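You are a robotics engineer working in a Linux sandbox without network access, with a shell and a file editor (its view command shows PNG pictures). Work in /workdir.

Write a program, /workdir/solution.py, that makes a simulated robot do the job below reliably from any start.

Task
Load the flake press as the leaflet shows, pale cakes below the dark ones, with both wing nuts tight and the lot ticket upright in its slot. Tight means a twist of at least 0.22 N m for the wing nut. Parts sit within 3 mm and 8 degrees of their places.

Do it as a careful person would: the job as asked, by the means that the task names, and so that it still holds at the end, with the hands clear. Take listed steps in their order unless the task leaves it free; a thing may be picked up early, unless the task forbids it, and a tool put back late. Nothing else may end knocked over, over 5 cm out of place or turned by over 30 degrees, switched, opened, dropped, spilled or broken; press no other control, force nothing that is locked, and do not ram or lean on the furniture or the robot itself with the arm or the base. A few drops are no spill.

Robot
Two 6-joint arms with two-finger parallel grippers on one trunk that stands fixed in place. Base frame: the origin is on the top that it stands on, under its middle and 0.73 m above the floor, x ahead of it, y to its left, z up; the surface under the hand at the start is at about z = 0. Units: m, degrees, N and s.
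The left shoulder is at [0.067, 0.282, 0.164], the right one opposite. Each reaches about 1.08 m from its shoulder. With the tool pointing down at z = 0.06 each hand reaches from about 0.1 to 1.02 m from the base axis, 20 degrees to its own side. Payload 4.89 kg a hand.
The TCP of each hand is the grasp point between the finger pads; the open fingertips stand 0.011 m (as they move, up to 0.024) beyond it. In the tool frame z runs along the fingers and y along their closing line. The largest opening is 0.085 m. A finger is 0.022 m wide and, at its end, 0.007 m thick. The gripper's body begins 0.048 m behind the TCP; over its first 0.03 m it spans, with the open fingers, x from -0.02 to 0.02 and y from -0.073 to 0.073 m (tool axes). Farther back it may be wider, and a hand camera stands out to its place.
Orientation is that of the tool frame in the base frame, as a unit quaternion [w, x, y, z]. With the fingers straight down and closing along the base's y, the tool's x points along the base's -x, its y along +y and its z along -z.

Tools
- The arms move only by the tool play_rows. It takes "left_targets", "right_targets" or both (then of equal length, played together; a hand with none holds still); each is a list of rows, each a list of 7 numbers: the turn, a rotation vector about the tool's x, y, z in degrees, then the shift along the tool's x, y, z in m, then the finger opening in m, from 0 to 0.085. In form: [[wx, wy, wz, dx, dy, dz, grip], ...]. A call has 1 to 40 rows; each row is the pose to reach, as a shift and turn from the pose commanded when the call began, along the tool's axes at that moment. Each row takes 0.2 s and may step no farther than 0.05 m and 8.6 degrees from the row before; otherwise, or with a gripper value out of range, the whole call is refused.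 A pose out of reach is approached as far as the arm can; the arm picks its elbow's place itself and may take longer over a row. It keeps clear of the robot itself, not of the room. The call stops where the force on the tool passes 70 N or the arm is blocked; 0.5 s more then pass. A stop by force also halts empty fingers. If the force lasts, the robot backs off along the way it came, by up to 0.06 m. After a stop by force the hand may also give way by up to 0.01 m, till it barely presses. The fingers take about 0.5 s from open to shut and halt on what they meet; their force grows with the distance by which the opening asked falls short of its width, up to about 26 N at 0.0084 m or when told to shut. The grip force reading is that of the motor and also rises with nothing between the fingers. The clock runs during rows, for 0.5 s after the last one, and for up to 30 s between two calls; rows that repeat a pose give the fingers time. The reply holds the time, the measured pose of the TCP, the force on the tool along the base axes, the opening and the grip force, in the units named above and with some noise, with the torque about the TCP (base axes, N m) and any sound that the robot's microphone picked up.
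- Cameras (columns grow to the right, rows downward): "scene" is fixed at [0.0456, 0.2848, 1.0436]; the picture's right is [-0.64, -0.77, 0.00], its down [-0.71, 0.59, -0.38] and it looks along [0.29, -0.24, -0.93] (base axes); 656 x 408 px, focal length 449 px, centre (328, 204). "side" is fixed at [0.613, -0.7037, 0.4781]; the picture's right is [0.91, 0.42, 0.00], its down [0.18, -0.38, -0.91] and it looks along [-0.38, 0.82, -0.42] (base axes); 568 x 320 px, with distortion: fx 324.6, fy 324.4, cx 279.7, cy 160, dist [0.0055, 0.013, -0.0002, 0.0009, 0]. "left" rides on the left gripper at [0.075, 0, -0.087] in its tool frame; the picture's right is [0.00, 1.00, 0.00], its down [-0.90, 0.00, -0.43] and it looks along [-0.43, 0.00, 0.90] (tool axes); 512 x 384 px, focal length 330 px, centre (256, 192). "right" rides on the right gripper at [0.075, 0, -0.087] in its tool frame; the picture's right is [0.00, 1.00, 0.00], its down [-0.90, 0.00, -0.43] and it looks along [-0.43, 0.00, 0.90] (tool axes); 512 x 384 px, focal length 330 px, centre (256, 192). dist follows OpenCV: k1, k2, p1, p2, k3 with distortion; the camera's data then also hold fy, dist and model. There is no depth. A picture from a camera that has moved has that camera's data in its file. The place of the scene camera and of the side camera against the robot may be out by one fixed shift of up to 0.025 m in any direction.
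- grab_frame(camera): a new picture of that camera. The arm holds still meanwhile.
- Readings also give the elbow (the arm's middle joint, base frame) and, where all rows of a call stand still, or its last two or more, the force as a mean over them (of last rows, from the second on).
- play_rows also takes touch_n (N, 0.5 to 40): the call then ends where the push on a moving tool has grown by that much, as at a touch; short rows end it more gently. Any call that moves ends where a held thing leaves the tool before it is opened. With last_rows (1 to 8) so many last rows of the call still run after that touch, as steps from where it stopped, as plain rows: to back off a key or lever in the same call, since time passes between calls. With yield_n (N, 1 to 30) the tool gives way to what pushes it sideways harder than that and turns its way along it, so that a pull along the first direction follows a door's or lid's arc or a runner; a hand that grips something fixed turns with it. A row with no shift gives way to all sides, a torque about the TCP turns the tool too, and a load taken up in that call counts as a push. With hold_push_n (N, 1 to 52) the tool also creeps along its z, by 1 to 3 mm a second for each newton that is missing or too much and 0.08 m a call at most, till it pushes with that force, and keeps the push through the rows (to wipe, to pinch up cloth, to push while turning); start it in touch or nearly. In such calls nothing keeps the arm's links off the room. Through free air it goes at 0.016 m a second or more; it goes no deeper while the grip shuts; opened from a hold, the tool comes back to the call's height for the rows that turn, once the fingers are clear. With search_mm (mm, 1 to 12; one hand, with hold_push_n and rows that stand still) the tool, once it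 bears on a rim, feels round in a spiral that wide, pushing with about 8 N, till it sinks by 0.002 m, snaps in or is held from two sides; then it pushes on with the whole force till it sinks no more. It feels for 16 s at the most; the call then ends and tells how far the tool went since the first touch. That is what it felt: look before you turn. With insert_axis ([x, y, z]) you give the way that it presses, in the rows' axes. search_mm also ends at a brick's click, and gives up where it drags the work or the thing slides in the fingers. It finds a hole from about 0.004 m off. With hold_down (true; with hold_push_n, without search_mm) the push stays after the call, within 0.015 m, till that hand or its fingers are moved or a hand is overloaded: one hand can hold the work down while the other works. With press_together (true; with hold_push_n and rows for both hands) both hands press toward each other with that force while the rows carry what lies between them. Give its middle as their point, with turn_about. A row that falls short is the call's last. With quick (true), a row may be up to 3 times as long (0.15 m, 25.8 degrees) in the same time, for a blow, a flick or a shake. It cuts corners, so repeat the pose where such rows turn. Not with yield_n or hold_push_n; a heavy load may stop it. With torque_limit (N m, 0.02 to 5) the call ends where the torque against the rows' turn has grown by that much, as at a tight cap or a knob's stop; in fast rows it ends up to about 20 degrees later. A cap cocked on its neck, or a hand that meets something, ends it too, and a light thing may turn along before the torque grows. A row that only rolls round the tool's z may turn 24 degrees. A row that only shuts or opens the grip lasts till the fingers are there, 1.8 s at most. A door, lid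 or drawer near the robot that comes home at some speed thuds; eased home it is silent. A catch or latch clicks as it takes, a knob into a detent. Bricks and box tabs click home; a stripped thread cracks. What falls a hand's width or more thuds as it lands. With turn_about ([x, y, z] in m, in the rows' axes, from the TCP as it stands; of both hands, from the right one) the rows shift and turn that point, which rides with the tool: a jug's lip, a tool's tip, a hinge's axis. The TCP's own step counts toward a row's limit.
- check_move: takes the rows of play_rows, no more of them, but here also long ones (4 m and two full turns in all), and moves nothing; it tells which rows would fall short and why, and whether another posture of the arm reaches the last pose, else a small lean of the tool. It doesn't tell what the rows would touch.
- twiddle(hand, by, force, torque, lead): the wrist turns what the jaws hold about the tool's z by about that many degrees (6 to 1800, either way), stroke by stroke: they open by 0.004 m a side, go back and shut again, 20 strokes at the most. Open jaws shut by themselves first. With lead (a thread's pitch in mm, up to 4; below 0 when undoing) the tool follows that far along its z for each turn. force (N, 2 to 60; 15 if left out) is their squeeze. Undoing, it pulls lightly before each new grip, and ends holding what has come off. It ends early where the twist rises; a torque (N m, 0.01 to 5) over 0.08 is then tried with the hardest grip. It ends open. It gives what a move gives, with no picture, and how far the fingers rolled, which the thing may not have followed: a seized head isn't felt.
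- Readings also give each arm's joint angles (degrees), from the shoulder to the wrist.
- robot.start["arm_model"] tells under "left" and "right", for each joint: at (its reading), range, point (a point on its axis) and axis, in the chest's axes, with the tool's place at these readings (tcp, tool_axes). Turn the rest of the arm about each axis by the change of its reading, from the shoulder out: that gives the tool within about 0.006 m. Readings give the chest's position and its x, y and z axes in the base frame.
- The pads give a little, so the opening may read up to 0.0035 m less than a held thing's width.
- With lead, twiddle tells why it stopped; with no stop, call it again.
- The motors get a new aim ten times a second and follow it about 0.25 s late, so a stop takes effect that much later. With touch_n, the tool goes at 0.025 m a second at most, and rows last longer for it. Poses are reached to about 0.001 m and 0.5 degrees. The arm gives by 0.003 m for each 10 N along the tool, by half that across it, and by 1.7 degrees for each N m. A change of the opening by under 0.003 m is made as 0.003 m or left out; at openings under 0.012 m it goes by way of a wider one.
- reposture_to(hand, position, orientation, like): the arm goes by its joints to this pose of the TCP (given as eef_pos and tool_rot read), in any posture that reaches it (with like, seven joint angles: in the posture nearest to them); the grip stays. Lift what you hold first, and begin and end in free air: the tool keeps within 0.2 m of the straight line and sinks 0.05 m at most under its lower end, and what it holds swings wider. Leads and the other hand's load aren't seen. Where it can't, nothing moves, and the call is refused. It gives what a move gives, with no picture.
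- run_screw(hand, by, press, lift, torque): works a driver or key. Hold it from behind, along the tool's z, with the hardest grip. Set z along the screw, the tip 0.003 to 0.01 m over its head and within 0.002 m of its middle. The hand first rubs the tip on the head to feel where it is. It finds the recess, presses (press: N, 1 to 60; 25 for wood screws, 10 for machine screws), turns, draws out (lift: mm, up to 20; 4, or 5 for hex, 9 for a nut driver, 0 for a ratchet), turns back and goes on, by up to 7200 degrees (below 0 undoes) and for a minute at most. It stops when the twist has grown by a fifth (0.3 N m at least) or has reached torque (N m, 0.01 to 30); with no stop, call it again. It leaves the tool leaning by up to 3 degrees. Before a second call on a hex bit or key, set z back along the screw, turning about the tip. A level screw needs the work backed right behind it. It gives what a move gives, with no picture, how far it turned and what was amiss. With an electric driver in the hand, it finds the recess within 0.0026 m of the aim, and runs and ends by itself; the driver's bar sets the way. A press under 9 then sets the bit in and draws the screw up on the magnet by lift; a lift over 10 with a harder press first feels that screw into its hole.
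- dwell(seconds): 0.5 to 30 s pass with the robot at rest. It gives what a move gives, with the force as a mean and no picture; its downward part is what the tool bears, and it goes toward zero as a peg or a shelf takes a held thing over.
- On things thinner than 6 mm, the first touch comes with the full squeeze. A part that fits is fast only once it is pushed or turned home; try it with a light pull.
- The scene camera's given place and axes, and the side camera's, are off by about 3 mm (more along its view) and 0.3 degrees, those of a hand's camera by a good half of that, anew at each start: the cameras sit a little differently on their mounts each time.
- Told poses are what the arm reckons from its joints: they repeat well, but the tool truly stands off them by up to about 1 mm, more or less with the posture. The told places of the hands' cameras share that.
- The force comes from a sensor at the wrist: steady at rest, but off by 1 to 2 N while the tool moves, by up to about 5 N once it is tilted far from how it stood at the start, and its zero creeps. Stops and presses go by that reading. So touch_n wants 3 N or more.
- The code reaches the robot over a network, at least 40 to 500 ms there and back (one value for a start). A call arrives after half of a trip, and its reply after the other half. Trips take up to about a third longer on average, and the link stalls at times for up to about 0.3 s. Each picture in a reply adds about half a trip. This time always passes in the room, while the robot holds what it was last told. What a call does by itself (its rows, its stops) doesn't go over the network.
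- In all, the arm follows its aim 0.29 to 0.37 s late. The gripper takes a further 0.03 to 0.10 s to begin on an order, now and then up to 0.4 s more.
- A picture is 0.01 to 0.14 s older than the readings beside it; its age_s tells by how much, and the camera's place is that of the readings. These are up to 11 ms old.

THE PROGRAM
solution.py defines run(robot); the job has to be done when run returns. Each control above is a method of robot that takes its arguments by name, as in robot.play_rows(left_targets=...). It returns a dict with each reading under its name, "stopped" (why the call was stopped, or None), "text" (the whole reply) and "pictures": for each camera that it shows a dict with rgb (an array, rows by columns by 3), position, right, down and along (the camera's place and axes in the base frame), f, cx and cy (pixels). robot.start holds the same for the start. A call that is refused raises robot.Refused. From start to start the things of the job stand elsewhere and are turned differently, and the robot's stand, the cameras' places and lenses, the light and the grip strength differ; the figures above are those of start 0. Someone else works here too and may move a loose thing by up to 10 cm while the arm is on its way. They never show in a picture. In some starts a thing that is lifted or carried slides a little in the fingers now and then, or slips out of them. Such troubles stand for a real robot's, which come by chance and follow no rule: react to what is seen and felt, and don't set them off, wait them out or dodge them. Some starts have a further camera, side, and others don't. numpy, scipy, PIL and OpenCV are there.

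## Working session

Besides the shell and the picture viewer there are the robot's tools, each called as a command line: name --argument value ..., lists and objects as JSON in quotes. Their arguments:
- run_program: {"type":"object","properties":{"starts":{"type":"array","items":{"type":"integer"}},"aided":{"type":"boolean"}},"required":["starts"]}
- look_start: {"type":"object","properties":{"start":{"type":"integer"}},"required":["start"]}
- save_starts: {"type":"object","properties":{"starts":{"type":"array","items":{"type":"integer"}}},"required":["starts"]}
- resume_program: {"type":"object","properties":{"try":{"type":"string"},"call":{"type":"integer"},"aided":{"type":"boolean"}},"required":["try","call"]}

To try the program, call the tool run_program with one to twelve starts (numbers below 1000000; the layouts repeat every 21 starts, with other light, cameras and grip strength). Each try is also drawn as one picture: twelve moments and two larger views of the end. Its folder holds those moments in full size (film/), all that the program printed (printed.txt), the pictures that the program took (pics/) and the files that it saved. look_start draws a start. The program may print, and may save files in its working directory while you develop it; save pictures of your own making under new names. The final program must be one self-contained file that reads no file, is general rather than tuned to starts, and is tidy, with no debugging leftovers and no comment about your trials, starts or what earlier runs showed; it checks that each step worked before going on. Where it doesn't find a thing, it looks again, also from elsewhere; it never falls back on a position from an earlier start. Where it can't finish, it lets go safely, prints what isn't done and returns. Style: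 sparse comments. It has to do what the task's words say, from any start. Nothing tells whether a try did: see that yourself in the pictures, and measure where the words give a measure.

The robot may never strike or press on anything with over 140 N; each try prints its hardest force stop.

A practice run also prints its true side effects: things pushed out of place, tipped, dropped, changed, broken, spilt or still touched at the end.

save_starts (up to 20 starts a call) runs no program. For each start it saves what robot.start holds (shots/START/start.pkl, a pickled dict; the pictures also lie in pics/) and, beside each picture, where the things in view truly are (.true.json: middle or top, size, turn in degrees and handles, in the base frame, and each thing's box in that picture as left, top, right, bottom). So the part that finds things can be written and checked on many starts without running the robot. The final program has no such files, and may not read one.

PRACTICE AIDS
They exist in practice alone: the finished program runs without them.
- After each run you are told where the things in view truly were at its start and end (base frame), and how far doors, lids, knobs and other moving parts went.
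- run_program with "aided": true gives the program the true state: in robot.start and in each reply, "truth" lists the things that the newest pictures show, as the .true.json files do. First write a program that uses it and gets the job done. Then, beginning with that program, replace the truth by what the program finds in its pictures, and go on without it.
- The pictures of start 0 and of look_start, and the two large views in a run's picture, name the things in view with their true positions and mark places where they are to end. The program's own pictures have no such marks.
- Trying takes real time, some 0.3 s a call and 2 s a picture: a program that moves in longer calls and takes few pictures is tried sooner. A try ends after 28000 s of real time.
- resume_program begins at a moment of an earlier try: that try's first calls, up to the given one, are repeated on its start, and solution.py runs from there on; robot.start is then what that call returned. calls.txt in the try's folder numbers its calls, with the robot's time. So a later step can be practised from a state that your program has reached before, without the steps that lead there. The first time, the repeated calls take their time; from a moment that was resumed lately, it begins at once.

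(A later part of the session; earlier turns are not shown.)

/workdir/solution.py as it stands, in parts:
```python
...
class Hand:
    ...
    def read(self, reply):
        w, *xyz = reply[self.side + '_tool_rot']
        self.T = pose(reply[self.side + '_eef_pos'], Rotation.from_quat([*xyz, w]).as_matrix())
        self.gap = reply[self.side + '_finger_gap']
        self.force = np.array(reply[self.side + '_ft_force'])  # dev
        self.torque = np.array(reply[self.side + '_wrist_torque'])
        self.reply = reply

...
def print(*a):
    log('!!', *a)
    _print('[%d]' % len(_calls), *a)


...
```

run_program --starts '[3167,4217,4201,4206,4208,4209,4213,4214,4216,4218,4200,4205]'

```text
start 3167: the program ran to its end; ended at 1646 s after 1000 calls; force stops 0; side effects: none; picture: runs/053_start3167/film.png
truly, at the start (base frame, m): press bed middle [0.294, -0.014, 0.065], turned 168.0 degrees; pale leaf cake middle [0.208, 0.338, 0.019], turned 96.0 degrees; dark leaf cake middle [0.315, 0.302, 0.019], turned -100.0 degrees; parting plate middle [0.308, -0.193, 0.023], turned -86.0 degrees; follower block middle [0.388, 0.198, 0.025], turned 168.0 degrees; die spring middle [0.288, 0.162, 0.024], turned 128.0 degrees; pale leaf cake middle [0.232, 0.262, 0.019], turned -105.0 degrees; dark leaf cake middle [0.308, 0.217, 0.019], turned -90.0 degrees; parting plate middle [0.314, -0.278, 0.023], turned -86.0 degrees; follower block middle [0.427, 0.1, 0.021], turned 77.0 degrees; die spring middle [0.201, 0.145, 0.024], turned 51.0 degrees; yoke bar middle [0.4, -0.252, 0.017], turned -86.0 degrees; lot ticket middle [0.322, -0.343, 0.036], turned -176.0 degrees; wing nut middle [0.239, -0.24, 0.022], turned -104.0 degrees; wing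 nut middle [0.253, -0.342, 0.022], turned 146.0 degrees; flake press leaflet middle [0.581, -0.06, 0.133], turned -88.0 degrees
truly, at the end (base frame, m): press bed middle [0.294, -0.014, 0.065], turned 168.0 degrees; pale leaf cake middle [0.258, -0.007, 0.026], turned 168.0 degrees; dark leaf cake middle [0.33, -0.022, 0.047], turned -102.0 degrees; parting plate middle [0.259, -0.007, 0.036], turned -102.0 degrees; follower block middle [0.259, -0.006, 0.069], turned 168.0 degrees; die spring middle [0.382, -0.033, 0.108], turned 105.0 degrees; pale leaf cake middle [0.33, -0.022, 0.026], turned 78.0 degrees; dark leaf cake middle [0.26, -0.006, 0.047], turned -102.0 degrees; parting plate middle [0.329, -0.022, 0.036], turned -12.0 degrees; follower block middle [0.33, -0.022, 0.069], turned 78.0 degrees; die spring middle [0.207, 0.005, 0.108], turned 31.0 degrees; yoke bar middle [0.294, -0.015, 0.089], turned 168.0 degrees; lot ticket middle [0.302, 0.022, 0.043], turned 168.0 degrees; wing nut middle [0.207, 0.005, 0.131], turned 35.0 degrees; wing nut middle [0.381, -0.033, 0.131], turned 64.0 degrees; filter flannel middle [0.425, -0.503, 0.02], its own corners [[0.413, -0.508, 0.001], [0.348, -0.59, 0.01], [0.378, -0.591, 0.041], [0.547, -0.441, 0.001]], 26% lying open
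[487] Setback: the wing nut has slipped out of the fingers.
[544] Setback: the wing nut has slipped out of the fingers.
[637] Setback: the wing nut has slipped out of the fingers.
[1000] The press is loaded.

start 4217: the program ran to its end; ended at 1485 s after 839 calls; force stops 0; side effects: none; picture: runs/053_start4217/film.png
truly, at the start (base frame, m): press bed middle [0.294, -0.014, 0.065], turned 168.0 degrees; pale leaf cake middle [0.208, 0.338, 0.019], turned 96.0 degrees; dark leaf cake middle [0.315, 0.302, 0.019], turned -100.0 degrees; parting plate middle [0.308, -0.193, 0.023], turned -86.0 degrees; follower block middle [0.388, 0.198, 0.025], turned 168.0 degrees; die spring middle [0.288, 0.162, 0.024], turned 128.0 degrees; pale leaf cake middle [0.232, 0.262, 0.019], turned -105.0 degrees; dark leaf cake middle [0.308, 0.217, 0.019], turned -90.0 degrees; parting plate middle [0.314, -0.278, 0.023], turned -86.0 degrees; follower block middle [0.427, 0.1, 0.021], turned 77.0 degrees; die spring middle [0.201, 0.145, 0.024], turned 51.0 degrees; yoke bar middle [0.4, -0.252, 0.017], turned -86.0 degrees; lot ticket middle [0.322, -0.343, 0.036], turned -176.0 degrees; wing nut middle [0.239, -0.24, 0.022], turned -104.0 degrees; wing nut middle [0.253, -0.342, 0.022], turned 146.0 degrees; flake press leaflet middle [0.581, -0.06, 0.133], turned -88.0 degrees
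truly, at the end (base frame, m): press bed middle [0.295, -0.014, 0.065], turned 167.0 degrees; pale leaf cake middle [0.259, -0.006, 0.026], turned 167.0 degrees; dark leaf cake middle [0.33, -0.022, 0.047], turned -102.0 degrees; parting plate middle [0.26, -0.005, 0.036], turned -102.0 degrees; follower block middle [0.26, -0.006, 0.069], turned 168.0 degrees; die spring middle [0.382, -0.033, 0.108], turned 109.0 degrees; pale leaf cake middle [0.329, -0.022, 0.026], turned 78.0 degrees; dark leaf cake middle [0.259, -0.006, 0.047], turned -103.0 degrees; parting plate middle [0.329, -0.021, 0.036], turned -12.0 degrees; follower block middle [0.329, -0.021, 0.069], turned 78.0 degrees; die spring middle [0.208, 0.005, 0.108], turned 36.0 degrees; yoke bar middle [0.295, -0.014, 0.089], turned 167.0 degrees; lot ticket middle [0.302, 0.023, 0.043], turned 167.0 degrees; wing nut middle [0.208, 0.006, 0.131], turned 35.0 degrees; wing nut middle [0.381, -0.033, 0.131], turned -126.0 degrees; filter flannel middle [0.425, -0.503, 0.02], its own corners [[0.413, -0.508, 0.001], [0.348, -0.59, 0.01], [0.378, -0.591, 0.041], [0.547, -0.441, 0.001]], 26% lying open
[308] Setback: the follower block is not where it was seen.
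[839] The press is loaded.

start 4201: the program ran to its end; ended at 1660 s after 800 calls; force stops 0; side effects: none; picture: runs/053_start4201/film.png
truly, at the start (base frame, m): press bed middle [0.315, -0.027, 0.065], turned -14.0 degrees; pale leaf cake middle [0.196, 0.306, 0.018], turned -69.0 degrees; dark leaf cake middle [0.202, 0.139, 0.019], turned -130.0 degrees; parting plate middle [0.312, -0.185, 0.023], turned -90.0 degrees; follower block middle [0.44, 0.241, 0.023], turned -56.0 degrees; die spring middle [0.299, 0.13, 0.024], turned -152.0 degrees; pale leaf cake middle [0.352, 0.31, 0.019], turned -102.0 degrees; dark leaf cake middle [0.315, 0.215, 0.019], turned -85.0 degrees; parting plate middle [0.312, -0.27, 0.023], turned -90.0 degrees; follower block middle [0.424, 0.151, 0.025], turned -61.0 degrees; die spring middle [0.224, 0.213, 0.024], turned 79.0 degrees; yoke bar middle [0.4, -0.25, 0.017], turned -90.0 degrees; lot ticket middle [0.315, -0.335, 0.036], turned 180.0 degrees; wing nut middle [0.266, -0.343, 0.022], turned -17.0 degrees; wing nut middle [0.225, -0.192, 0.022], turned -91.0 degrees; flake press leaflet middle [0.604, 0.054, 0.133], turned -90.0 degrees
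truly, at the end (base frame, m): press bed middle [0.315, -0.027, 0.065], turned -14.0 degrees; pale leaf cake middle [0.35, -0.035, 0.026], turned 166.0 degrees; dark leaf cake middle [0.28, -0.018, 0.047], turned -104.0 degrees; parting plate middle [0.28, -0.018, 0.036], turned -104.0 degrees; follower block middle [0.349, -0.036, 0.069], turned -104.0 degrees; die spring middle [0.402, -0.047, 0.108], turned 33.0 degrees; pale leaf cake middle [0.28, -0.018, 0.026], turned -104.0 degrees; dark leaf cake middle [0.35, -0.035, 0.047], turned -104.0 degrees; parting plate middle [0.35, -0.036, 0.036], turned 165.0 degrees; follower block middle [0.281, -0.018, 0.069], turned -14.0 degrees; die spring middle [0.229, -0.005, 0.108], turned 60.0 degrees; yoke bar middle [0.315, -0.027, 0.089], turned 166.0 degrees; lot ticket middle [0.306, -0.063, 0.043], turned 166.0 degrees; wing nut middle [0.401, -0.049, 0.131], turned 146.0 degrees; wing nut middle [0.229, -0.006, 0.131], turned -50.0 degrees; filter flannel middle [0.425, -0.503, 0.02], its own corners [[0.413, -0.508, 0.001], [0.348, -0.59, 0.01], [0.378, -0.591, 0.041], [0.547, -0.441, 0.001]], 26% lying open
[800] The press is loaded.

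start 4206: the program ran to its end; ended at 1713 s after 897 calls; force stops 0; side effects: none; picture: runs/053_start4206/film.png
truly, at the start (base frame, m): press bed middle [0.338, -0.063, 0.065], turned -90.0 degrees; pale leaf cake middle [0.218, 0.241, 0.019], turned 0.0 degrees; dark leaf cake middle [0.315, 0.25, 0.019], turned -95.0 degrees; parting plate middle [0.312, -0.235, 0.023], turned -90.0 degrees; follower block middle [0.44, 0.24, 0.022], turned 103.0 degrees; die spring middle [0.282, 0.069, 0.024], turned 80.0 degrees; pale leaf cake middle [0.234, 0.146, 0.019], turned 110.0 degrees; dark leaf cake middle [0.328, 0.176, 0.019], turned -57.0 degrees; parting plate middle [0.312, -0.32, 0.023], turned -90.0 degrees; follower block middle [0.422, 0.117, 0.025], turned -144.0 degrees; die spring middle [0.334, 0.093, 0.024], turned 27.0 degrees; yoke bar middle [0.4, -0.3, 0.017], turned -90.0 degrees; lot ticket middle [0.315, -0.385, 0.036], turned 180.0 degrees; wing nut middle [0.203, -0.385, 0.022], turned 66.0 degrees; wing nut middle [0.171, -0.312, 0.007], turned -87.0 degrees; flake press leaflet middle [0.585, -0.094, 0.133], turned -91.0 degrees
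truly, at the end (base frame, m): press bed middle [0.337, -0.063, 0.065], turned -89.0 degrees; pale leaf cake middle [0.337, -0.028, 0.026], turned -90.0 degrees; dark leaf cake middle [0.338, -0.099, 0.047], turned -89.0 degrees; parting plate middle [0.338, -0.099, 0.036], turned 1.0 degrees; follower block middle [0.338, -0.099, 0.069], turned 1.0 degrees; die spring middle [0.338, -0.153, 0.108], turned 77.0 degrees; pale leaf cake middle [0.337, -0.1, 0.026], turned -90.0 degrees; dark leaf cake middle [0.337, -0.027, 0.047], turned -89.0 degrees; parting plate middle [0.337, -0.027, 0.036], turned 91.0 degrees; follower block middle [0.337, -0.026, 0.069], turned -179.0 degrees; die spring middle [0.336, 0.026, 0.108], turned 30.0 degrees; yoke bar middle [0.338, -0.062, 0.089], turned 91.0 degrees; lot ticket middle [0.3, -0.064, 0.043], turned -89.0 degrees; wing nut middle [0.336, 0.026, 0.131], turned -60.0 degrees; wing nut middle [0.338, -0.152, 0.131], turned 77.0 degrees; filter flannel middle [0.425, -0.553, 0.02], its own corners [[0.413, -0.558, 0.001], [0.348, -0.64, 0.01], [0.378, -0.641, 0.041], [0.548, -0.492, 0.001]], 26% lying open
[897] The press is loaded.

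start 4208: the program ran to its end; ended at 1443 s after 914 calls; force stops 0; side effects: none; picture: runs/053_start4208/film.png
truly, at the start (base frame, m): press bed middle [0.284, 0.095, 0.065], turned 173.0 degrees; pale leaf cake middle [0.226, 0.404, 0.019], turned -93.0 degrees; dark leaf cake middle [0.308, 0.408, 0.019], turned -93.0 degrees; parting plate middle [0.312, -0.071, 0.023], turned -88.0 degrees; follower block middle [0.386, 0.429, 0.025], turned -52.0 degrees; die spring middle [0.342, 0.27, 0.024], turned -81.0 degrees; pale leaf cake middle [0.192, 0.276, 0.018], turned 153.0 degrees; dark leaf cake middle [0.312, 0.323, 0.019], turned -83.0 degrees; parting plate middle [0.314, -0.156, 0.023], turned -88.0 degrees; follower block middle [0.441, 0.265, 0.022], turned 92.0 degrees; die spring middle [0.367, 0.31, 0.024], turned 35.0 degrees; yoke bar middle [0.402, -0.133, 0.017], turned -88.0 degrees; lot ticket middle [0.319, -0.22, 0.036], turned -178.0 degrees; wing nut middle [0.259, -0.043, 0.022], turned 78.0 degrees; wing nut middle [0.177, -0.175, 0.007], turned -86.0 degrees; flake press leaflet middle [0.58, 0.088, 0.133], turned -91.0 degrees
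truly, at the end (base frame, m): press bed middle [0.283, 0.095, 0.065], turned 173.0 degrees; pale leaf cake middle [0.247, 0.1, 0.026], turned -98.0 degrees; dark leaf cake middle [0.32, 0.09, 0.047], turned -97.0 degrees; parting plate middle [0.248, 0.1, 0.036], turned -97.0 degrees; follower block middle [0.319, 0.09, 0.069], turned -97.0 degrees; die spring middle [0.372, 0.084, 0.108], turned -112.0 degrees; pale leaf cake middle [0.319, 0.09, 0.026], turned -7.0 degrees; dark leaf cake middle [0.248, 0.099, 0.047], turned -98.0 degrees; parting plate middle [0.319, 0.091, 0.036], turned 173.0 degrees; follower block middle [0.248, 0.099, 0.069], turned 83.0 degrees; die spring middle [0.196, 0.106, 0.107], turned -11.0 degrees; yoke bar middle [0.284, 0.095, 0.089], turned 173.0 degrees; lot ticket middle [0.288, 0.132, 0.043], turned 173.0 degrees; wing nut middle [0.195, 0.106, 0.131], turned 124.0 degrees; wing nut middle [0.372, 0.084, 0.131], turned -172.0 degrees; filter flannel middle [0.425, -0.403, 0.02], its own corners [[0.413, -0.408, 0.001], [0.348, -0.49, 0.01], [0.378, -0.491, 0.041], [0.547, -0.341, 0.001]], 26% lying open
[617] Setback: the wing nut has slipped out of the fingers.
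[914] The press is loaded.

start 4209: the program ran to its end; ended at 1370 s after 834 calls; force stops 0; side effects: none; picture: runs/053_start4209/film.png
truly, at the start (base frame, m): press bed middle [0.303, 0.059, 0.065], turned -159.0 degrees; pale leaf cake middle [0.216, 0.39, 0.019], turned -27.0 degrees; dark leaf cake middle [0.208, 0.228, 0.019], turned 46.0 degrees; parting plate middle [0.312, -0.085, 0.023], turned -90.0 degrees; follower block middle [0.305, 0.34, 0.025], turned -170.0 degrees; die spring middle [0.401, 0.269, 0.024], turned 57.0 degrees; pale leaf cake middle [0.233, 0.315, 0.019], turned -85.0 degrees; dark leaf cake middle [0.331, 0.246, 0.019], turned -125.0 degrees; parting plate middle [0.312, -0.17, 0.023], turned -90.0 degrees; follower block middle [0.412, 0.213, 0.025], turned 8.0 degrees; die spring middle [0.29, 0.411, 0.024], turned -145.0 degrees; yoke bar middle [0.4, -0.15, 0.017], turned -90.0 degrees; lot ticket middle [0.315, -0.235, 0.036], turned 180.0 degrees; wing nut middle [0.18, -0.172, 0.009], turned -91.0 degrees; wing nut middle [0.258, -0.205, 0.022], turned -79.0 degrees; flake press leaflet middle [0.586, 0.041, 0.133], turned -90.0 degrees
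truly, at the end (base frame, m): press bed middle [0.303, 0.058, 0.065], turned -159.0 degrees; pale leaf cake middle [0.27, 0.044, 0.026], turned 21.0 degrees; dark leaf cake middle [0.269, 0.044, 0.047], turned 111.0 degrees; parting plate middle [0.269, 0.044, 0.036], turned -69.0 degrees; follower block middle [0.27, 0.044, 0.069], turned -159.0 degrees; die spring middle [0.386, 0.089, 0.108], turned 28.0 degrees; pale leaf cake middle [0.337, 0.07, 0.026], turned 111.0 degrees; dark leaf cake middle [0.336, 0.07, 0.047], turned -69.0 degrees; parting plate middle [0.337, 0.07, 0.036], turned -159.0 degrees; follower block middle [0.337, 0.07, 0.069], turned 111.0 degrees; die spring middle [0.221, 0.026, 0.108], turned 130.0 degrees; yoke bar middle [0.303, 0.057, 0.089], turned -159.0 degrees; lot ticket middle [0.289, 0.092, 0.043], turned -159.0 degrees; wing nut middle [0.386, 0.09, 0.131], turned -81.0 degrees; wing nut middle [0.22, 0.026, 0.131], turned 28.0 degrees; filter flannel middle [0.425, -0.403, 0.02], its own corners [[0.413, -0.408, 0.001], [0.348, -0.49, 0.01], [0.378, -0.491, 0.041], [0.548, -0.341, 0.001]], 26% lying open
[834] The press is loaded.

start 4213: the program ran to its end; ended at 1242 s after 772 calls; force stops 0; side effects: none; picture: runs/053_start4213/film.png
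truly, at the start (base frame, m): press bed middle [0.329, -0.012, 0.065], turned -19.0 degrees; pale leaf cake middle [0.197, 0.302, 0.018], turned -132.0 degrees; dark leaf cake middle [0.3, 0.314, 0.019], turned 0.0 degrees; parting plate middle [0.32, -0.183, 0.023], turned -94.0 degrees; follower block middle [0.397, 0.3, 0.025], turned -90.0 degrees; die spring middle [0.249, 0.158, 0.024], turned 68.0 degrees; pale leaf cake middle [0.204, 0.219, 0.019], turned -18.0 degrees; dark leaf cake middle [0.315, 0.215, 0.019], turned -85.0 degrees; parting plate middle [0.314, -0.267, 0.023], turned -94.0 degrees; follower block middle [0.397, 0.215, 0.025], turned -90.0 degrees; die spring middle [0.333, 0.131, 0.024], turned 67.0 degrees; yoke bar middle [0.403, -0.254, 0.017], turned -94.0 degrees; lot ticket middle [0.312, -0.332, 0.036], turned 176.0 degrees; wing nut middle [0.264, -0.137, 0.022], turned 127.0 degrees; wing nut middle [0.222, -0.203, 0.022], turned -150.0 degrees; flake press leaflet middle [0.587, 0.066, 0.133], turned -91.0 degrees
truly, at the end (base frame, m): press bed middle [0.329, -0.012, 0.065], turned -19.0 degrees; pale leaf cake middle [0.295, 0.0, 0.026], turned -109.0 degrees; dark leaf cake middle [0.363, -0.024, 0.047], turned -19.0 degrees; parting plate middle [0.294, -0.001, 0.036], turned -109.0 degrees; follower block middle [0.362, -0.023, 0.069], turned -109.0 degrees; die spring middle [0.413, -0.04, 0.108], turned 65.0 degrees; pale leaf cake middle [0.363, -0.024, 0.026], turned -109.0 degrees; dark leaf cake middle [0.295, 0.0, 0.047], turned -109.0 degrees; parting plate middle [0.363, -0.024, 0.036], turned 161.0 degrees; follower block middle [0.295, 0.0, 0.069], turned -109.0 degrees; die spring middle [0.244,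 0.018, 0.108], turned 34.0 degrees; yoke bar middle [0.329, -0.012, 0.089], turned 161.0 degrees; lot ticket middle [0.316, -0.047, 0.043], turned 161.0 degrees; wing nut middle [0.413, -0.041, 0.131], turned -13.0 degrees; wing nut middle [0.244, 0.017, 0.131], turned -82.0 degrees; filter flannel middle [0.425, -0.503, 0.02], its own corners [[0.413, -0.508, 0.001], [0.348, -0.59, 0.01], [0.378, -0.591, 0.041], [0.547, -0.441, 0.001]], 26% lying open
[772] The press is loaded.

start 4214: the program ran to its end; ended at 1399 s after 847 calls; force stops 0; side effects: none; picture: runs/053_start4214/film.png
truly, at the start (base frame, m): press bed middle [0.315, -0.015, 0.065], turned -90.0 degrees; pale leaf cake middle [0.238, 0.324, 0.019], turned -29.0 degrees; dark leaf cake middle [0.315, 0.3, 0.019], turned -95.0 degrees; parting plate middle [0.312, -0.185, 0.023], turned -90.0 degrees; follower block middle [0.397, 0.3, 0.025], turned -90.0 degrees; die spring middle [0.224, 0.088, 0.009], turned -180.0 degrees; pale leaf cake middle [0.233, 0.215, 0.019], turned -85.0 degrees; dark leaf cake middle [0.315, 0.215, 0.019], turned -85.0 degrees; parting plate middle [0.312, -0.27, 0.023], turned -90.0 degrees; follower block middle [0.439, 0.213, 0.023], turned -33.0 degrees; die spring middle [0.365, 0.137, 0.024], turned 90.0 degrees; yoke bar middle [0.42, -0.18, 0.017], turned -87.0 degrees; lot ticket middle [0.315, -0.335, 0.036], turned -180.0 degrees; wing nut middle [0.235, -0.219, 0.022], turned 135.0 degrees; wing nut middle [0.217, -0.318, 0.022], turned -172.0 degrees; flake press leaflet middle [0.612, -0.025, 0.133], turned -91.0 degrees
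truly, at the end (base frame, m): press bed middle [0.315, -0.015, 0.065], turned -90.0 degrees; pale leaf cake middle [0.314, 0.02, 0.026], turned -90.0 degrees; dark leaf cake middle [0.314, -0.051, 0.047], turned 180.0 degrees; parting plate middle [0.314, -0.05, 0.036], turned 0.0 degrees; follower block middle [0.314, -0.051, 0.069], turned 180.0 degrees; die spring middle [0.313, -0.104, 0.108], turned -9.0 degrees; pale leaf cake middle [0.314, -0.05, 0.026], turned 0.0 degrees; dark leaf cake middle [0.314, 0.02, 0.047], turned 180.0 degrees; parting plate middle [0.314, 0.021, 0.036], turned -90.0 degrees; follower block middle [0.315, 0.021, 0.069], turned -90.0 degrees; die spring middle [0.314, 0.074, 0.108], turned 58.0 degrees; yoke bar middle [0.314, -0.015, 0.089], turned -90.0 degrees; lot ticket middle [0.277, -0.015, 0.043], turned -90.0 degrees; wing nut middle [0.315, 0.074, 0.131], turned -107.0 degrees; wing nut middle [0.314, -0.104, 0.131], turned 173.0 degrees; filter flannel middle [0.425, -0.503, 0.02], its own corners [[0.413, -0.508, 0.001], [0.348, -0.59, 0.01], [0.378, -0.591, 0.041], [0.548, -0.441, 0.001]], 26% lying open
[847] The press is loaded.

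start 4216: the program ran to its end; ended at 1406 s after 854 calls; force stops 0; side effects: none; picture: runs/053_start4216/film.png
truly, at the start (base frame, m): press bed middle [0.351, 0.095, 0.065], turned 30.0 degrees; pale leaf cake middle [0.204, 0.388, 0.019], turned 49.0 degrees; dark leaf cake middle [0.284, 0.415, 0.019], turned 90.0 degrees; parting plate middle [0.308, -0.083, 0.023], turned -83.0 degrees; follower block middle [0.397, 0.4, 0.025], turned -90.0 degrees; die spring middle [0.4, 0.227, 0.024], turned 89.0 degrees; pale leaf cake middle [0.194, 0.244, 0.017], turned 23.0 degrees; dark leaf cake middle [0.315, 0.315, 0.019], turned -85.0 degrees; parting plate middle [0.318, -0.168, 0.023], turned -83.0 degrees; follower block middle [0.397, 0.315, 0.025], turned -90.0 degrees; die spring middle [0.316, 0.246, 0.024], turned 44.0 degrees; yoke bar middle [0.403, -0.137, 0.017], turned -83.0 degrees; lot ticket middle [0.329, -0.232, 0.036], turned -173.0 degrees; wing nut middle [0.215, -0.127, 0.022], turned -38.0 degrees; wing nut middle [0.243, -0.241, 0.022], turned -142.0 degrees; flake press leaflet middle [0.617, 0.046, 0.133], turned -90.0 degrees
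truly, at the end (base frame, m): press bed middle [0.351, 0.094, 0.065], turned 30.0 degrees; pale leaf cake middle [0.382, 0.112, 0.026], turned -60.0 degrees; dark leaf cake middle [0.383, 0.112, 0.047], turned 120.0 degrees; parting plate middle [0.32, 0.076, 0.036], turned -60.0 degrees; follower block middle [0.382, 0.112, 0.069], turned -150.0 degrees; die spring middle [0.275, 0.049, 0.108], turned 51.0 degrees; pale leaf cake middle [0.32, 0.076, 0.026], turned 120.0 degrees; dark leaf cake middle [0.319, 0.076, 0.047], turned -60.0 degrees; parting plate middle [0.382, 0.112, 0.036], turned -150.0 degrees; follower block middle [0.32, 0.076, 0.069], turned -61.0 degrees; die spring middle [0.428, 0.139, 0.108], turned 31.0 degrees; yoke bar middle [0.351, 0.094, 0.089], turned -150.0 degrees; lot ticket middle [0.37, 0.062, 0.043], turned -150.0 degrees; wing nut middle [0.274, 0.05, 0.131], turned 107.0 degrees; wing nut middle [0.428, 0.139, 0.131], turned 9.0 degrees; filter flannel middle [0.425, -0.403, 0.02], its own corners [[0.413, -0.408, 0.001], [0.348, -0.49, 0.01], [0.378, -0.491, 0.041], [0.548, -0.341, 0.001]], 26% lying open
[311] Setback: the follower block has slipped out of the fingers.
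[854] The press is loaded.

start 4218: the program ran to its end; ended at 1319 s after 796 calls; force stops 0; side effects: none; picture: runs/053_start4218/film.png
truly, at the start (base frame, m): press bed middle [0.319, 0.088, 0.065], turned 3.0 degrees; pale leaf cake middle [0.223, 0.422, 0.019], turned -90.0 degrees; dark leaf cake middle [0.301, 0.452, 0.019], turned -8.0 degrees; parting plate middle [0.314, -0.037, 0.023], turned -94.0 degrees; follower block middle [0.397, 0.45, 0.025], turned -90.0 degrees; die spring middle [0.272, 0.265, 0.024], turned 178.0 degrees; pale leaf cake middle [0.195, 0.313, 0.018], turned 137.0 degrees; dark leaf cake middle [0.315, 0.365, 0.019], turned -85.0 degrees; parting plate middle [0.308, -0.121, 0.023], turned -94.0 degrees; follower block middle [0.428, 0.314, 0.025], turned -41.0 degrees; die spring middle [0.365, 0.287, 0.024], turned 90.0 degrees; yoke bar middle [0.404, -0.117, 0.017], turned -72.0 degrees; lot ticket middle [0.306, -0.186, 0.036], turned 176.0 degrees; wing nut middle [0.231, -0.131, 0.022], turned 124.0 degrees; wing nut middle [0.213, -0.184, 0.022], turned -47.0 degrees; flake press leaflet middle [0.612, 0.111, 0.133], turned -90.0 degrees
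truly, at the end (base frame, m): press bed middle [0.319, 0.087, 0.065], turned 3.0 degrees; pale leaf cake middle [0.355, 0.089, 0.026], turned -177.0 degrees; dark leaf cake middle [0.355, 0.089, 0.047], turned -87.0 degrees; parting plate middle [0.284, 0.086, 0.036], turned -87.0 degrees; follower block middle [0.355, 0.089, 0.069], turned -87.0 degrees; die spring middle [0.231, 0.083, 0.108], turned 138.0 degrees; pale leaf cake middle [0.283, 0.086, 0.026], turned -87.0 degrees; dark leaf cake middle [0.283, 0.086, 0.047], turned -87.0 degrees; parting plate middle [0.355, 0.089, 0.036], turned -177.0 degrees; follower block middle [0.282, 0.085, 0.069], turned -87.0 degrees; die spring middle [0.408, 0.091, 0.108], turned 60.0 degrees; yoke bar middle [0.318, 0.087, 0.089], turned -177.0 degrees; lot ticket middle [0.321, 0.05, 0.043], turned -177.0 degrees; wing nut middle [0.23, 0.083, 0.131], turned 124.0 degrees; wing nut middle [0.408, 0.092, 0.131], turned 167.0 degrees; filter flannel middle [0.425, -0.353, 0.02], its own corners [[0.413, -0.358, 0.001], [0.348, -0.44, 0.01], [0.378, -0.441, 0.041], [0.548, -0.291, 0.001]], 26% lying open
[796] The press is loaded.

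start 4200: the program ran to its end; ended at 1567 s after 848 calls; force stops 0; side effects: none; picture: runs/053_start4200/film.png
truly, at the start (base frame, m): press bed middle [0.279, 0.089, 0.065], turned -25.0 degrees; pale leaf cake middle [0.233, 0.4, 0.019], turned -95.0 degrees; dark leaf cake middle [0.315, 0.4, 0.019], turned -95.0 degrees; parting plate middle [0.312, -0.085, 0.023], turned -90.0 degrees; follower block middle [0.412, 0.4, 0.025], turned 1.0 degrees; die spring middle [0.236, 0.253, 0.024], turned 8.0 degrees; pale leaf cake middle [0.196, 0.327, 0.018], turned 27.0 degrees; dark leaf cake middle [0.315, 0.315, 0.019], turned -85.0 degrees; parting plate middle [0.312, -0.17, 0.023], turned -90.0 degrees; follower block middle [0.419, 0.24, 0.025], turned 105.0 degrees; die spring middle [0.32, 0.222, 0.024], turned -129.0 degrees; yoke bar middle [0.422, -0.193, 0.017], turned 109.0 degrees; lot ticket middle [0.315, -0.235, 0.036], turned -180.0 degrees; wing nut middle [0.233, -0.09, 0.022], turned 90.0 degrees; wing nut middle [0.177, -0.186, 0.007], turned 88.0 degrees; flake press leaflet middle [0.587, 0.046, 0.133], turned -91.0 degrees
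truly, at the end (base frame, m): press bed middle [0.279, 0.088, 0.065], turned -25.0 degrees; pale leaf cake middle [0.246, 0.103, 0.026], turned -115.0 degrees; dark leaf cake middle [0.312, 0.072, 0.047], turned -115.0 degrees; parting plate middle [0.246, 0.102, 0.036], turned -114.0 degrees; follower block middle [0.312, 0.072, 0.069], turned -25.0 degrees; die spring middle [0.359, 0.05, 0.108], turned -20.0 degrees; pale leaf cake middle [0.311, 0.072, 0.026], turned -25.0 degrees; dark leaf cake middle [0.246, 0.102, 0.047], turned -115.0 degrees; parting plate middle [0.312, 0.072, 0.036], turned 156.0 degrees; follower block middle [0.246, 0.102, 0.069], turned 65.0 degrees; die spring middle [0.197, 0.125, 0.108], turned -164.0 degrees; yoke bar middle [0.279, 0.088, 0.089], turned 155.0 degrees; lot ticket middle [0.263, 0.054, 0.043], turned 155.0 degrees; wing nut middle [0.359, 0.051, 0.131], turned -164.0 degrees; wing nut middle [0.198, 0.125, 0.131], turned 112.0 degrees; filter flannel middle [0.425, -0.403, 0.02], its own corners [[0.413, -0.408, 0.001], [0.348, -0.49, 0.01], [0.378, -0.491, 0.041], [0.548, -0.341, 0.001]], 26% lying open
[848] The press is loaded.

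start 4205: the program ran to its end; ended at 1759 s after 1005 calls; force stops 0; side effects: none; picture: runs/053_start4205/film.png
truly, at the start (base frame, m): press bed middle [0.263, -0.002, 0.065], turned -26.0 degrees; pale leaf cake middle [0.219, 0.334, 0.019], turned -150.0 degrees; dark leaf cake middle [0.312, 0.311, 0.019], turned -94.0 degrees; parting plate middle [0.312, -0.185, 0.023], turned -90.0 degrees; follower block middle [0.422, 0.307, 0.025], turned -159.0 degrees; die spring middle [0.227, 0.152, 0.024], turned 155.0 degrees; pale leaf cake middle [0.236, 0.259, 0.019], turned -2.0 degrees; dark leaf cake middle [0.313, 0.226, 0.019], turned -84.0 degrees; parting plate middle [0.312, -0.27, 0.023], turned -90.0 degrees; follower block middle [0.319, 0.151, 0.025], turned 126.0 degrees; die spring middle [0.392, 0.165, 0.024], turned 12.0 degrees; yoke bar middle [0.436, -0.193, 0.015], turned 98.0 degrees; lot ticket middle [0.315, -0.335, 0.036], turned 180.0 degrees; wing nut middle [0.23, -0.308, 0.022], turned 125.0 degrees; wing nut middle [0.219, -0.25, 0.022], turned 18.0 degrees; flake press leaflet middle [0.607, -0.027, 0.133], turned -93.0 degrees
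truly, at the end (base frame, m): press bed middle [0.263, -0.003, 0.065], turned -26.0 degrees; pale leaf cake middle [0.23, 0.013, 0.026], turned -116.0 degrees; dark leaf cake middle [0.295, -0.019, 0.047], turned -117.0 degrees; parting plate middle [0.295, -0.019, 0.036], turned -116.0 degrees; follower block middle [0.296, -0.019, 0.069], turned 154.0 degrees; die spring middle [0.183, 0.036, 0.108], turned 128.0 degrees; pale leaf cake middle [0.295, -0.02, 0.026], turned -116.0 degrees; dark leaf cake middle [0.231, 0.012, 0.047], turned -116.0 degrees; parting plate middle [0.23, 0.013, 0.036], turned 154.0 degrees; follower block middle [0.23, 0.013, 0.069], turned 153.0 degrees; die spring middle [0.343, -0.043, 0.108], turned -14.0 degrees; yoke bar middle [0.263, -0.003, 0.089], turned 154.0 degrees; lot ticket middle [0.247, -0.037, 0.043], turned 154.0 degrees; wing nut middle [0.343, -0.042, 0.131], turned -14.0 degrees; wing nut middle [0.183, 0.036, 0.131], turned 112.0 degrees; filter flannel middle [0.425, -0.503, 0.02], its own corners [[0.413, -0.508, 0.001], [0.348, -0.59, 0.01], [0.378, -0.591, 0.041], [0.547, -0.441, 0.001]], 26% lying open
[157] Setback: the parting plate has slipped out of the fingers.
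[214] Setback: the parting plate has slipped out of the fingers.
[375] Setback: the dark cake has been moved.
[1005] The press is loaded.
```

```bash
cd /workdir/dev; f() { /tmp/lg $1 $2 $3 150 | grep -v "press \|survey\|pre-grasp\|== \|seated" | head -$4; echo; }; f 053_start3167 465 740 34; f 053_start4208 540 690 22
```

```text
[475]   inspect 3 (<[317.6, -436.1, 10.5] yaw -90.0 tilt 0.0> 0.8556)
[475]   grasp 1.679 <[317.6, -436.1, 25.9] yaw 90.0 tilt 180.0> 0.018
[484]   gripped 0.018 17.6 [0.1, -0.1, 0.5]
[487]   STOP stopped in row 27 (right hand): the held thing left the tool; the commanded pose is now the measured one
[487]   SOUND heard: thud
[487] !! Setback: the wing nut has slipped out of the fingers.
[531]   inspect 3 (<[339.3, -306.3, 21.5] yaw -9.1 tilt 0.0> 0.8351)
[531]   grasp 12.4 <[339.3, -306.4, 42.8] yaw -99.1 tilt 175.0> 0.04
[541]   gripped 0.0396 23.4 [0.1, -0.1, 0.1]
[542]   staging 1 <[371.0, -237.0, 21.5] yaw -90.0 tilt 0.0> <[370.8, -237.0, 42.9] yaw -180.0 tilt 175.0>
[544]   STOP stopped in row 5 (right hand): the held thing left the tool; the commanded pose is now the measured one
[544] !! Setback: the wing nut has slipped out of the fingers.
[600]   inspect 3 (<[331.0, -304.9, 21.5] yaw -9.3 tilt 0.0> 0.7863)
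[600]   grasp 12.85 <[331.0, -304.9, 43.9] yaw -99.3 tilt 180.0> 0.04
[610]   gripped 0.04 23.9 [-0.1, -0.4, 0.2]
[611]   staging 0 <[371.0, -237.0, 21.5] yaw -90.0 tilt 0.0> <[370.5, -237.0, 44.1] yaw 180.0 tilt 180.0>
[614]   hold [-0.0, -1.4, 0.0] [-0.1, 0.0, -1.1] (1.512 1.517) 2.303
[616]   down [0.2, 0.3, 0.2]
[627]   inspect 3 (<[371.8, -237.4, 21.5] yaw -90.4 tilt 0.0> 0.8264)
[627]   grasp 1.954 <[371.8, -237.4, 36.9] yaw -90.4 tilt 180.0> 0.018
[636]   gripped 0.018 18.8 [0.6, 0.3, 0.4]
[637]   STOP stopped in row 3 (right hand): the held thing left the tool; the commanded pose is now the measured one
[637] !! Setback: the wing nut has slipped out of the fingers.
[695]   inspect 3 (<[364.5, -237.3, 21.5] yaw 89.6 tilt 0.0> 0.8414)
[695]   grasp 1.961 <[364.5, -237.3, 36.9] yaw -90.4 tilt 180.0> 0.018
[704]   gripped 0.018 17.1 [0.5, -0.1, 0.3]
[708]   hold [0.0, -0.1, -0.0] [0.0, 0.0, -2.0] (1.504 1.512) 3.661
[711]   lowered 0.8339 3.144 [-0.7, -0.6, 1.1] [0.4, 0.2]
[714]   thread 304.2 0.1535 0.1536

[547]   inspect 3 (<[177.4, -174.3, 7.5] yaw -87.0 tilt 122.2> 0.8133)
[547]   grasp 200.9 <[172.5, -174.6, 23.5] yaw -176.5 tilt 180.0> 0.04006
[553]   ground [-0.0, 0.1, 4.0] [0.8, 0.8, 0.3]
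[559]   gripped 0.04 41.7 [0.1, 0.5, -0.6]
[560]   staging 200.6 <[299.0, -318.0, 8.4] yaw -150.5 tilt 122.2> <[296.6, -313.9, 23.8] yaw 120.0 tilt 180.0>
[563]   hold [-0.0, -0.8, 0.1] [0.0, 0.0, -1.1] (1.589 1.616) 2.145
[565]   down [0.4, -0.3, -0.9]
[576]   inspect 3 (<[299.1, -318.3, 7.5] yaw -151.2 tilt 122.7> 0.8558)
[576]   grasp 87.49 <[294.4, -309.6, 25.8] yaw 118.2 tilt 146.0> 0.04006
[582]   ground [0.4, -0.0, 3.3] [1.8, 0.4, 1.0]
[588]   gripped 0.04 42 [0.1, 0.1, -0.6]
[589]   staging 42.42 <[254.0, -165.0, 24.5] yaw -61.0 tilt 26.7> <[270.1, -155.7, 32.5] yaw -150.0 tilt 118.0>
[592]   hold [0.1, -0.4, -0.1] [-0.0, 0.0, -1.0] (1.388 1.397) 1.767
[594]   down [0.7, 0.2, 0.5]
[605]   inspect 3 (<[259.9, -160.9, 21.5] yaw -60.7 tilt 0.0> 0.8173)
[605]   grasp 2.268 <[259.9, -160.9, 36.9] yaw 119.3 tilt 180.0> 0.018
[614]   gripped 0.0181 43.4 [-0.1, 0.0, 0.8]
[617]   STOP stopped in row 13 (right hand): the held thing left the tool; the commanded pose is now the measured one
[617]   SOUND heard: thud
[617] !! Setback: the wing nut has slipped out of the fingers.
[661]   inspect 3 (<[264.4, -153.0, 21.5] yaw 125.8 tilt 0.0> 0.8213)
[661]   grasp 2.211 <[264.4, -153.0, 36.9] yaw 125.8 tilt 180.0> 0.018
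```

```bash
cd /workdir/dev; cat build.sh; ./build.sh final; cp ../solution.py /tmp/final_v2.py; cd ..; grep -n "log(\|# dev\|traceback\|pickle\|open(\|truth" solution.py; python3 - <<'E'
import ast,re,collections
src=open('/workdir/solution.py').read(); t=ast.parse(src)
words=collections.Counter(re.findall(r'[A-Za-z_]\w*',src))
defs=[n.name for n in ast.walk(t) if isinstance(n,(ast.FunctionDef,ast.ClassDef))]
defs+=[n.id for n in ast.walk(t) if isinstance(n,ast.Name) and isinstance(n.ctx,ast.Store)]
defs+=[n.attr for n in ast.walk(t) if isinstance(n,ast.Attribute) and isinstance(n.ctx,ast.Store)]
print('used once:',sorted({d for d in defs if words[d]==1}))
for f in ast.walk(t):
    if isinstance(f,ast.FunctionDef):
        st={n.id for n in ast.walk(f) if isinstance(n,ast.Name) and isinstance(n.ctx,ast.Store)}|{a.arg for a in f.args.args}
        ld={n.id for n in ast.walk(f) if isinstance(n,ast.Name) and isinstance(n.ctx,ast.Load)}
        if st-ld-{'_','self'}: print(f.name,st-ld)
print(max(map(len,src.split('\n'))), len(src.split('\n')))
E
grep -n "#" solution.py | grep -v "# -----" | cut -c1-200
```

```text
#!/bin/bash
cd /workdir/dev
if [ "$1" = final ]; then
  cat a_geom.py b_hand.py c_see.py c_find.py d_plan.py e_job.py | grep -v -E '^\s*log\(|# dev$' > ../solution.py
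else
  cat a_geom.py b_hand.py c_see.py c_find.py d_plan.py e_job.py z_debug.py > ../solution.py
fi
python3 -m py_compile ../solution.py && wc -l ../solution.py
1656 ../solution.py
487:        light = np.log(self.rgb + 4)
used once: []
133 1657
177:    'parting plate': Shape([np.vstack([box((-25, 25), (-25, 25), [2.5]), brick(34, 34, 5)])]),  # only its top shows
191:CLOTH_TOP = 0.055  # what passes lower than this may catch a crumpled cloth
913:DEPTHS = {  # how far below a part's middle the fingertips go, best first, in mm
918:LOWEST_TIPS = {'pale cake': 25, 'lot ticket': GUIDE_TOP + 1.5}  # any lower, and the fingers would come down on the guides
919:AS_IT_LAY = 200  # the cost of setting a part down without standing it up
972:        if part.kind == 'wing nut' and width > 0.03:  # by its wing tips
980:            square = square @ shift(x=0.018)  # brings one of its holes under the camera
987:            aside = pointed * (0.01 if from_behind else 0.008) * min(1, abs(pitch) / 30)  # the pads' lower corners grip
1147:THREAD, RUN_DOWN = 2230, 1980  # degrees from a stud's top to the nut's seat, and how many of them run free
1149:MOST_SETBACKS, MOST_MOVES = 12, 60  # without progress
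1150:UNMEASURABLE = ValueError, IndexError, ArithmeticError, cv2.error  # from a picture that shows too little
1164:    # what is where
1285:    # taking a part
1294:            return None  # it is time to shift it some other way
1370:        if part.kind == 'wing nut' and not part.upright:  # its wing tips are barely off the ground
1393:            return True  # it shows only its edge
1395:        across = 0.001 if thought.kind in ON_STUD else 1  # one picture doesn't tell a small part's distance
1420:    # putting it in
1459:            load.balked = True  # if it touches early once more, it hangs lower than was thought
1478:        home = np.clip(rim - 0.003, 0.0015, 0.012)  # a part that has slid in the fingers lands early
1485:            if above > rim - 0.003 or kind in STACK[4:] and above > home:  # a stud's thread ends in a step
1518:    # the wing nuts
1592:    # the whole
```

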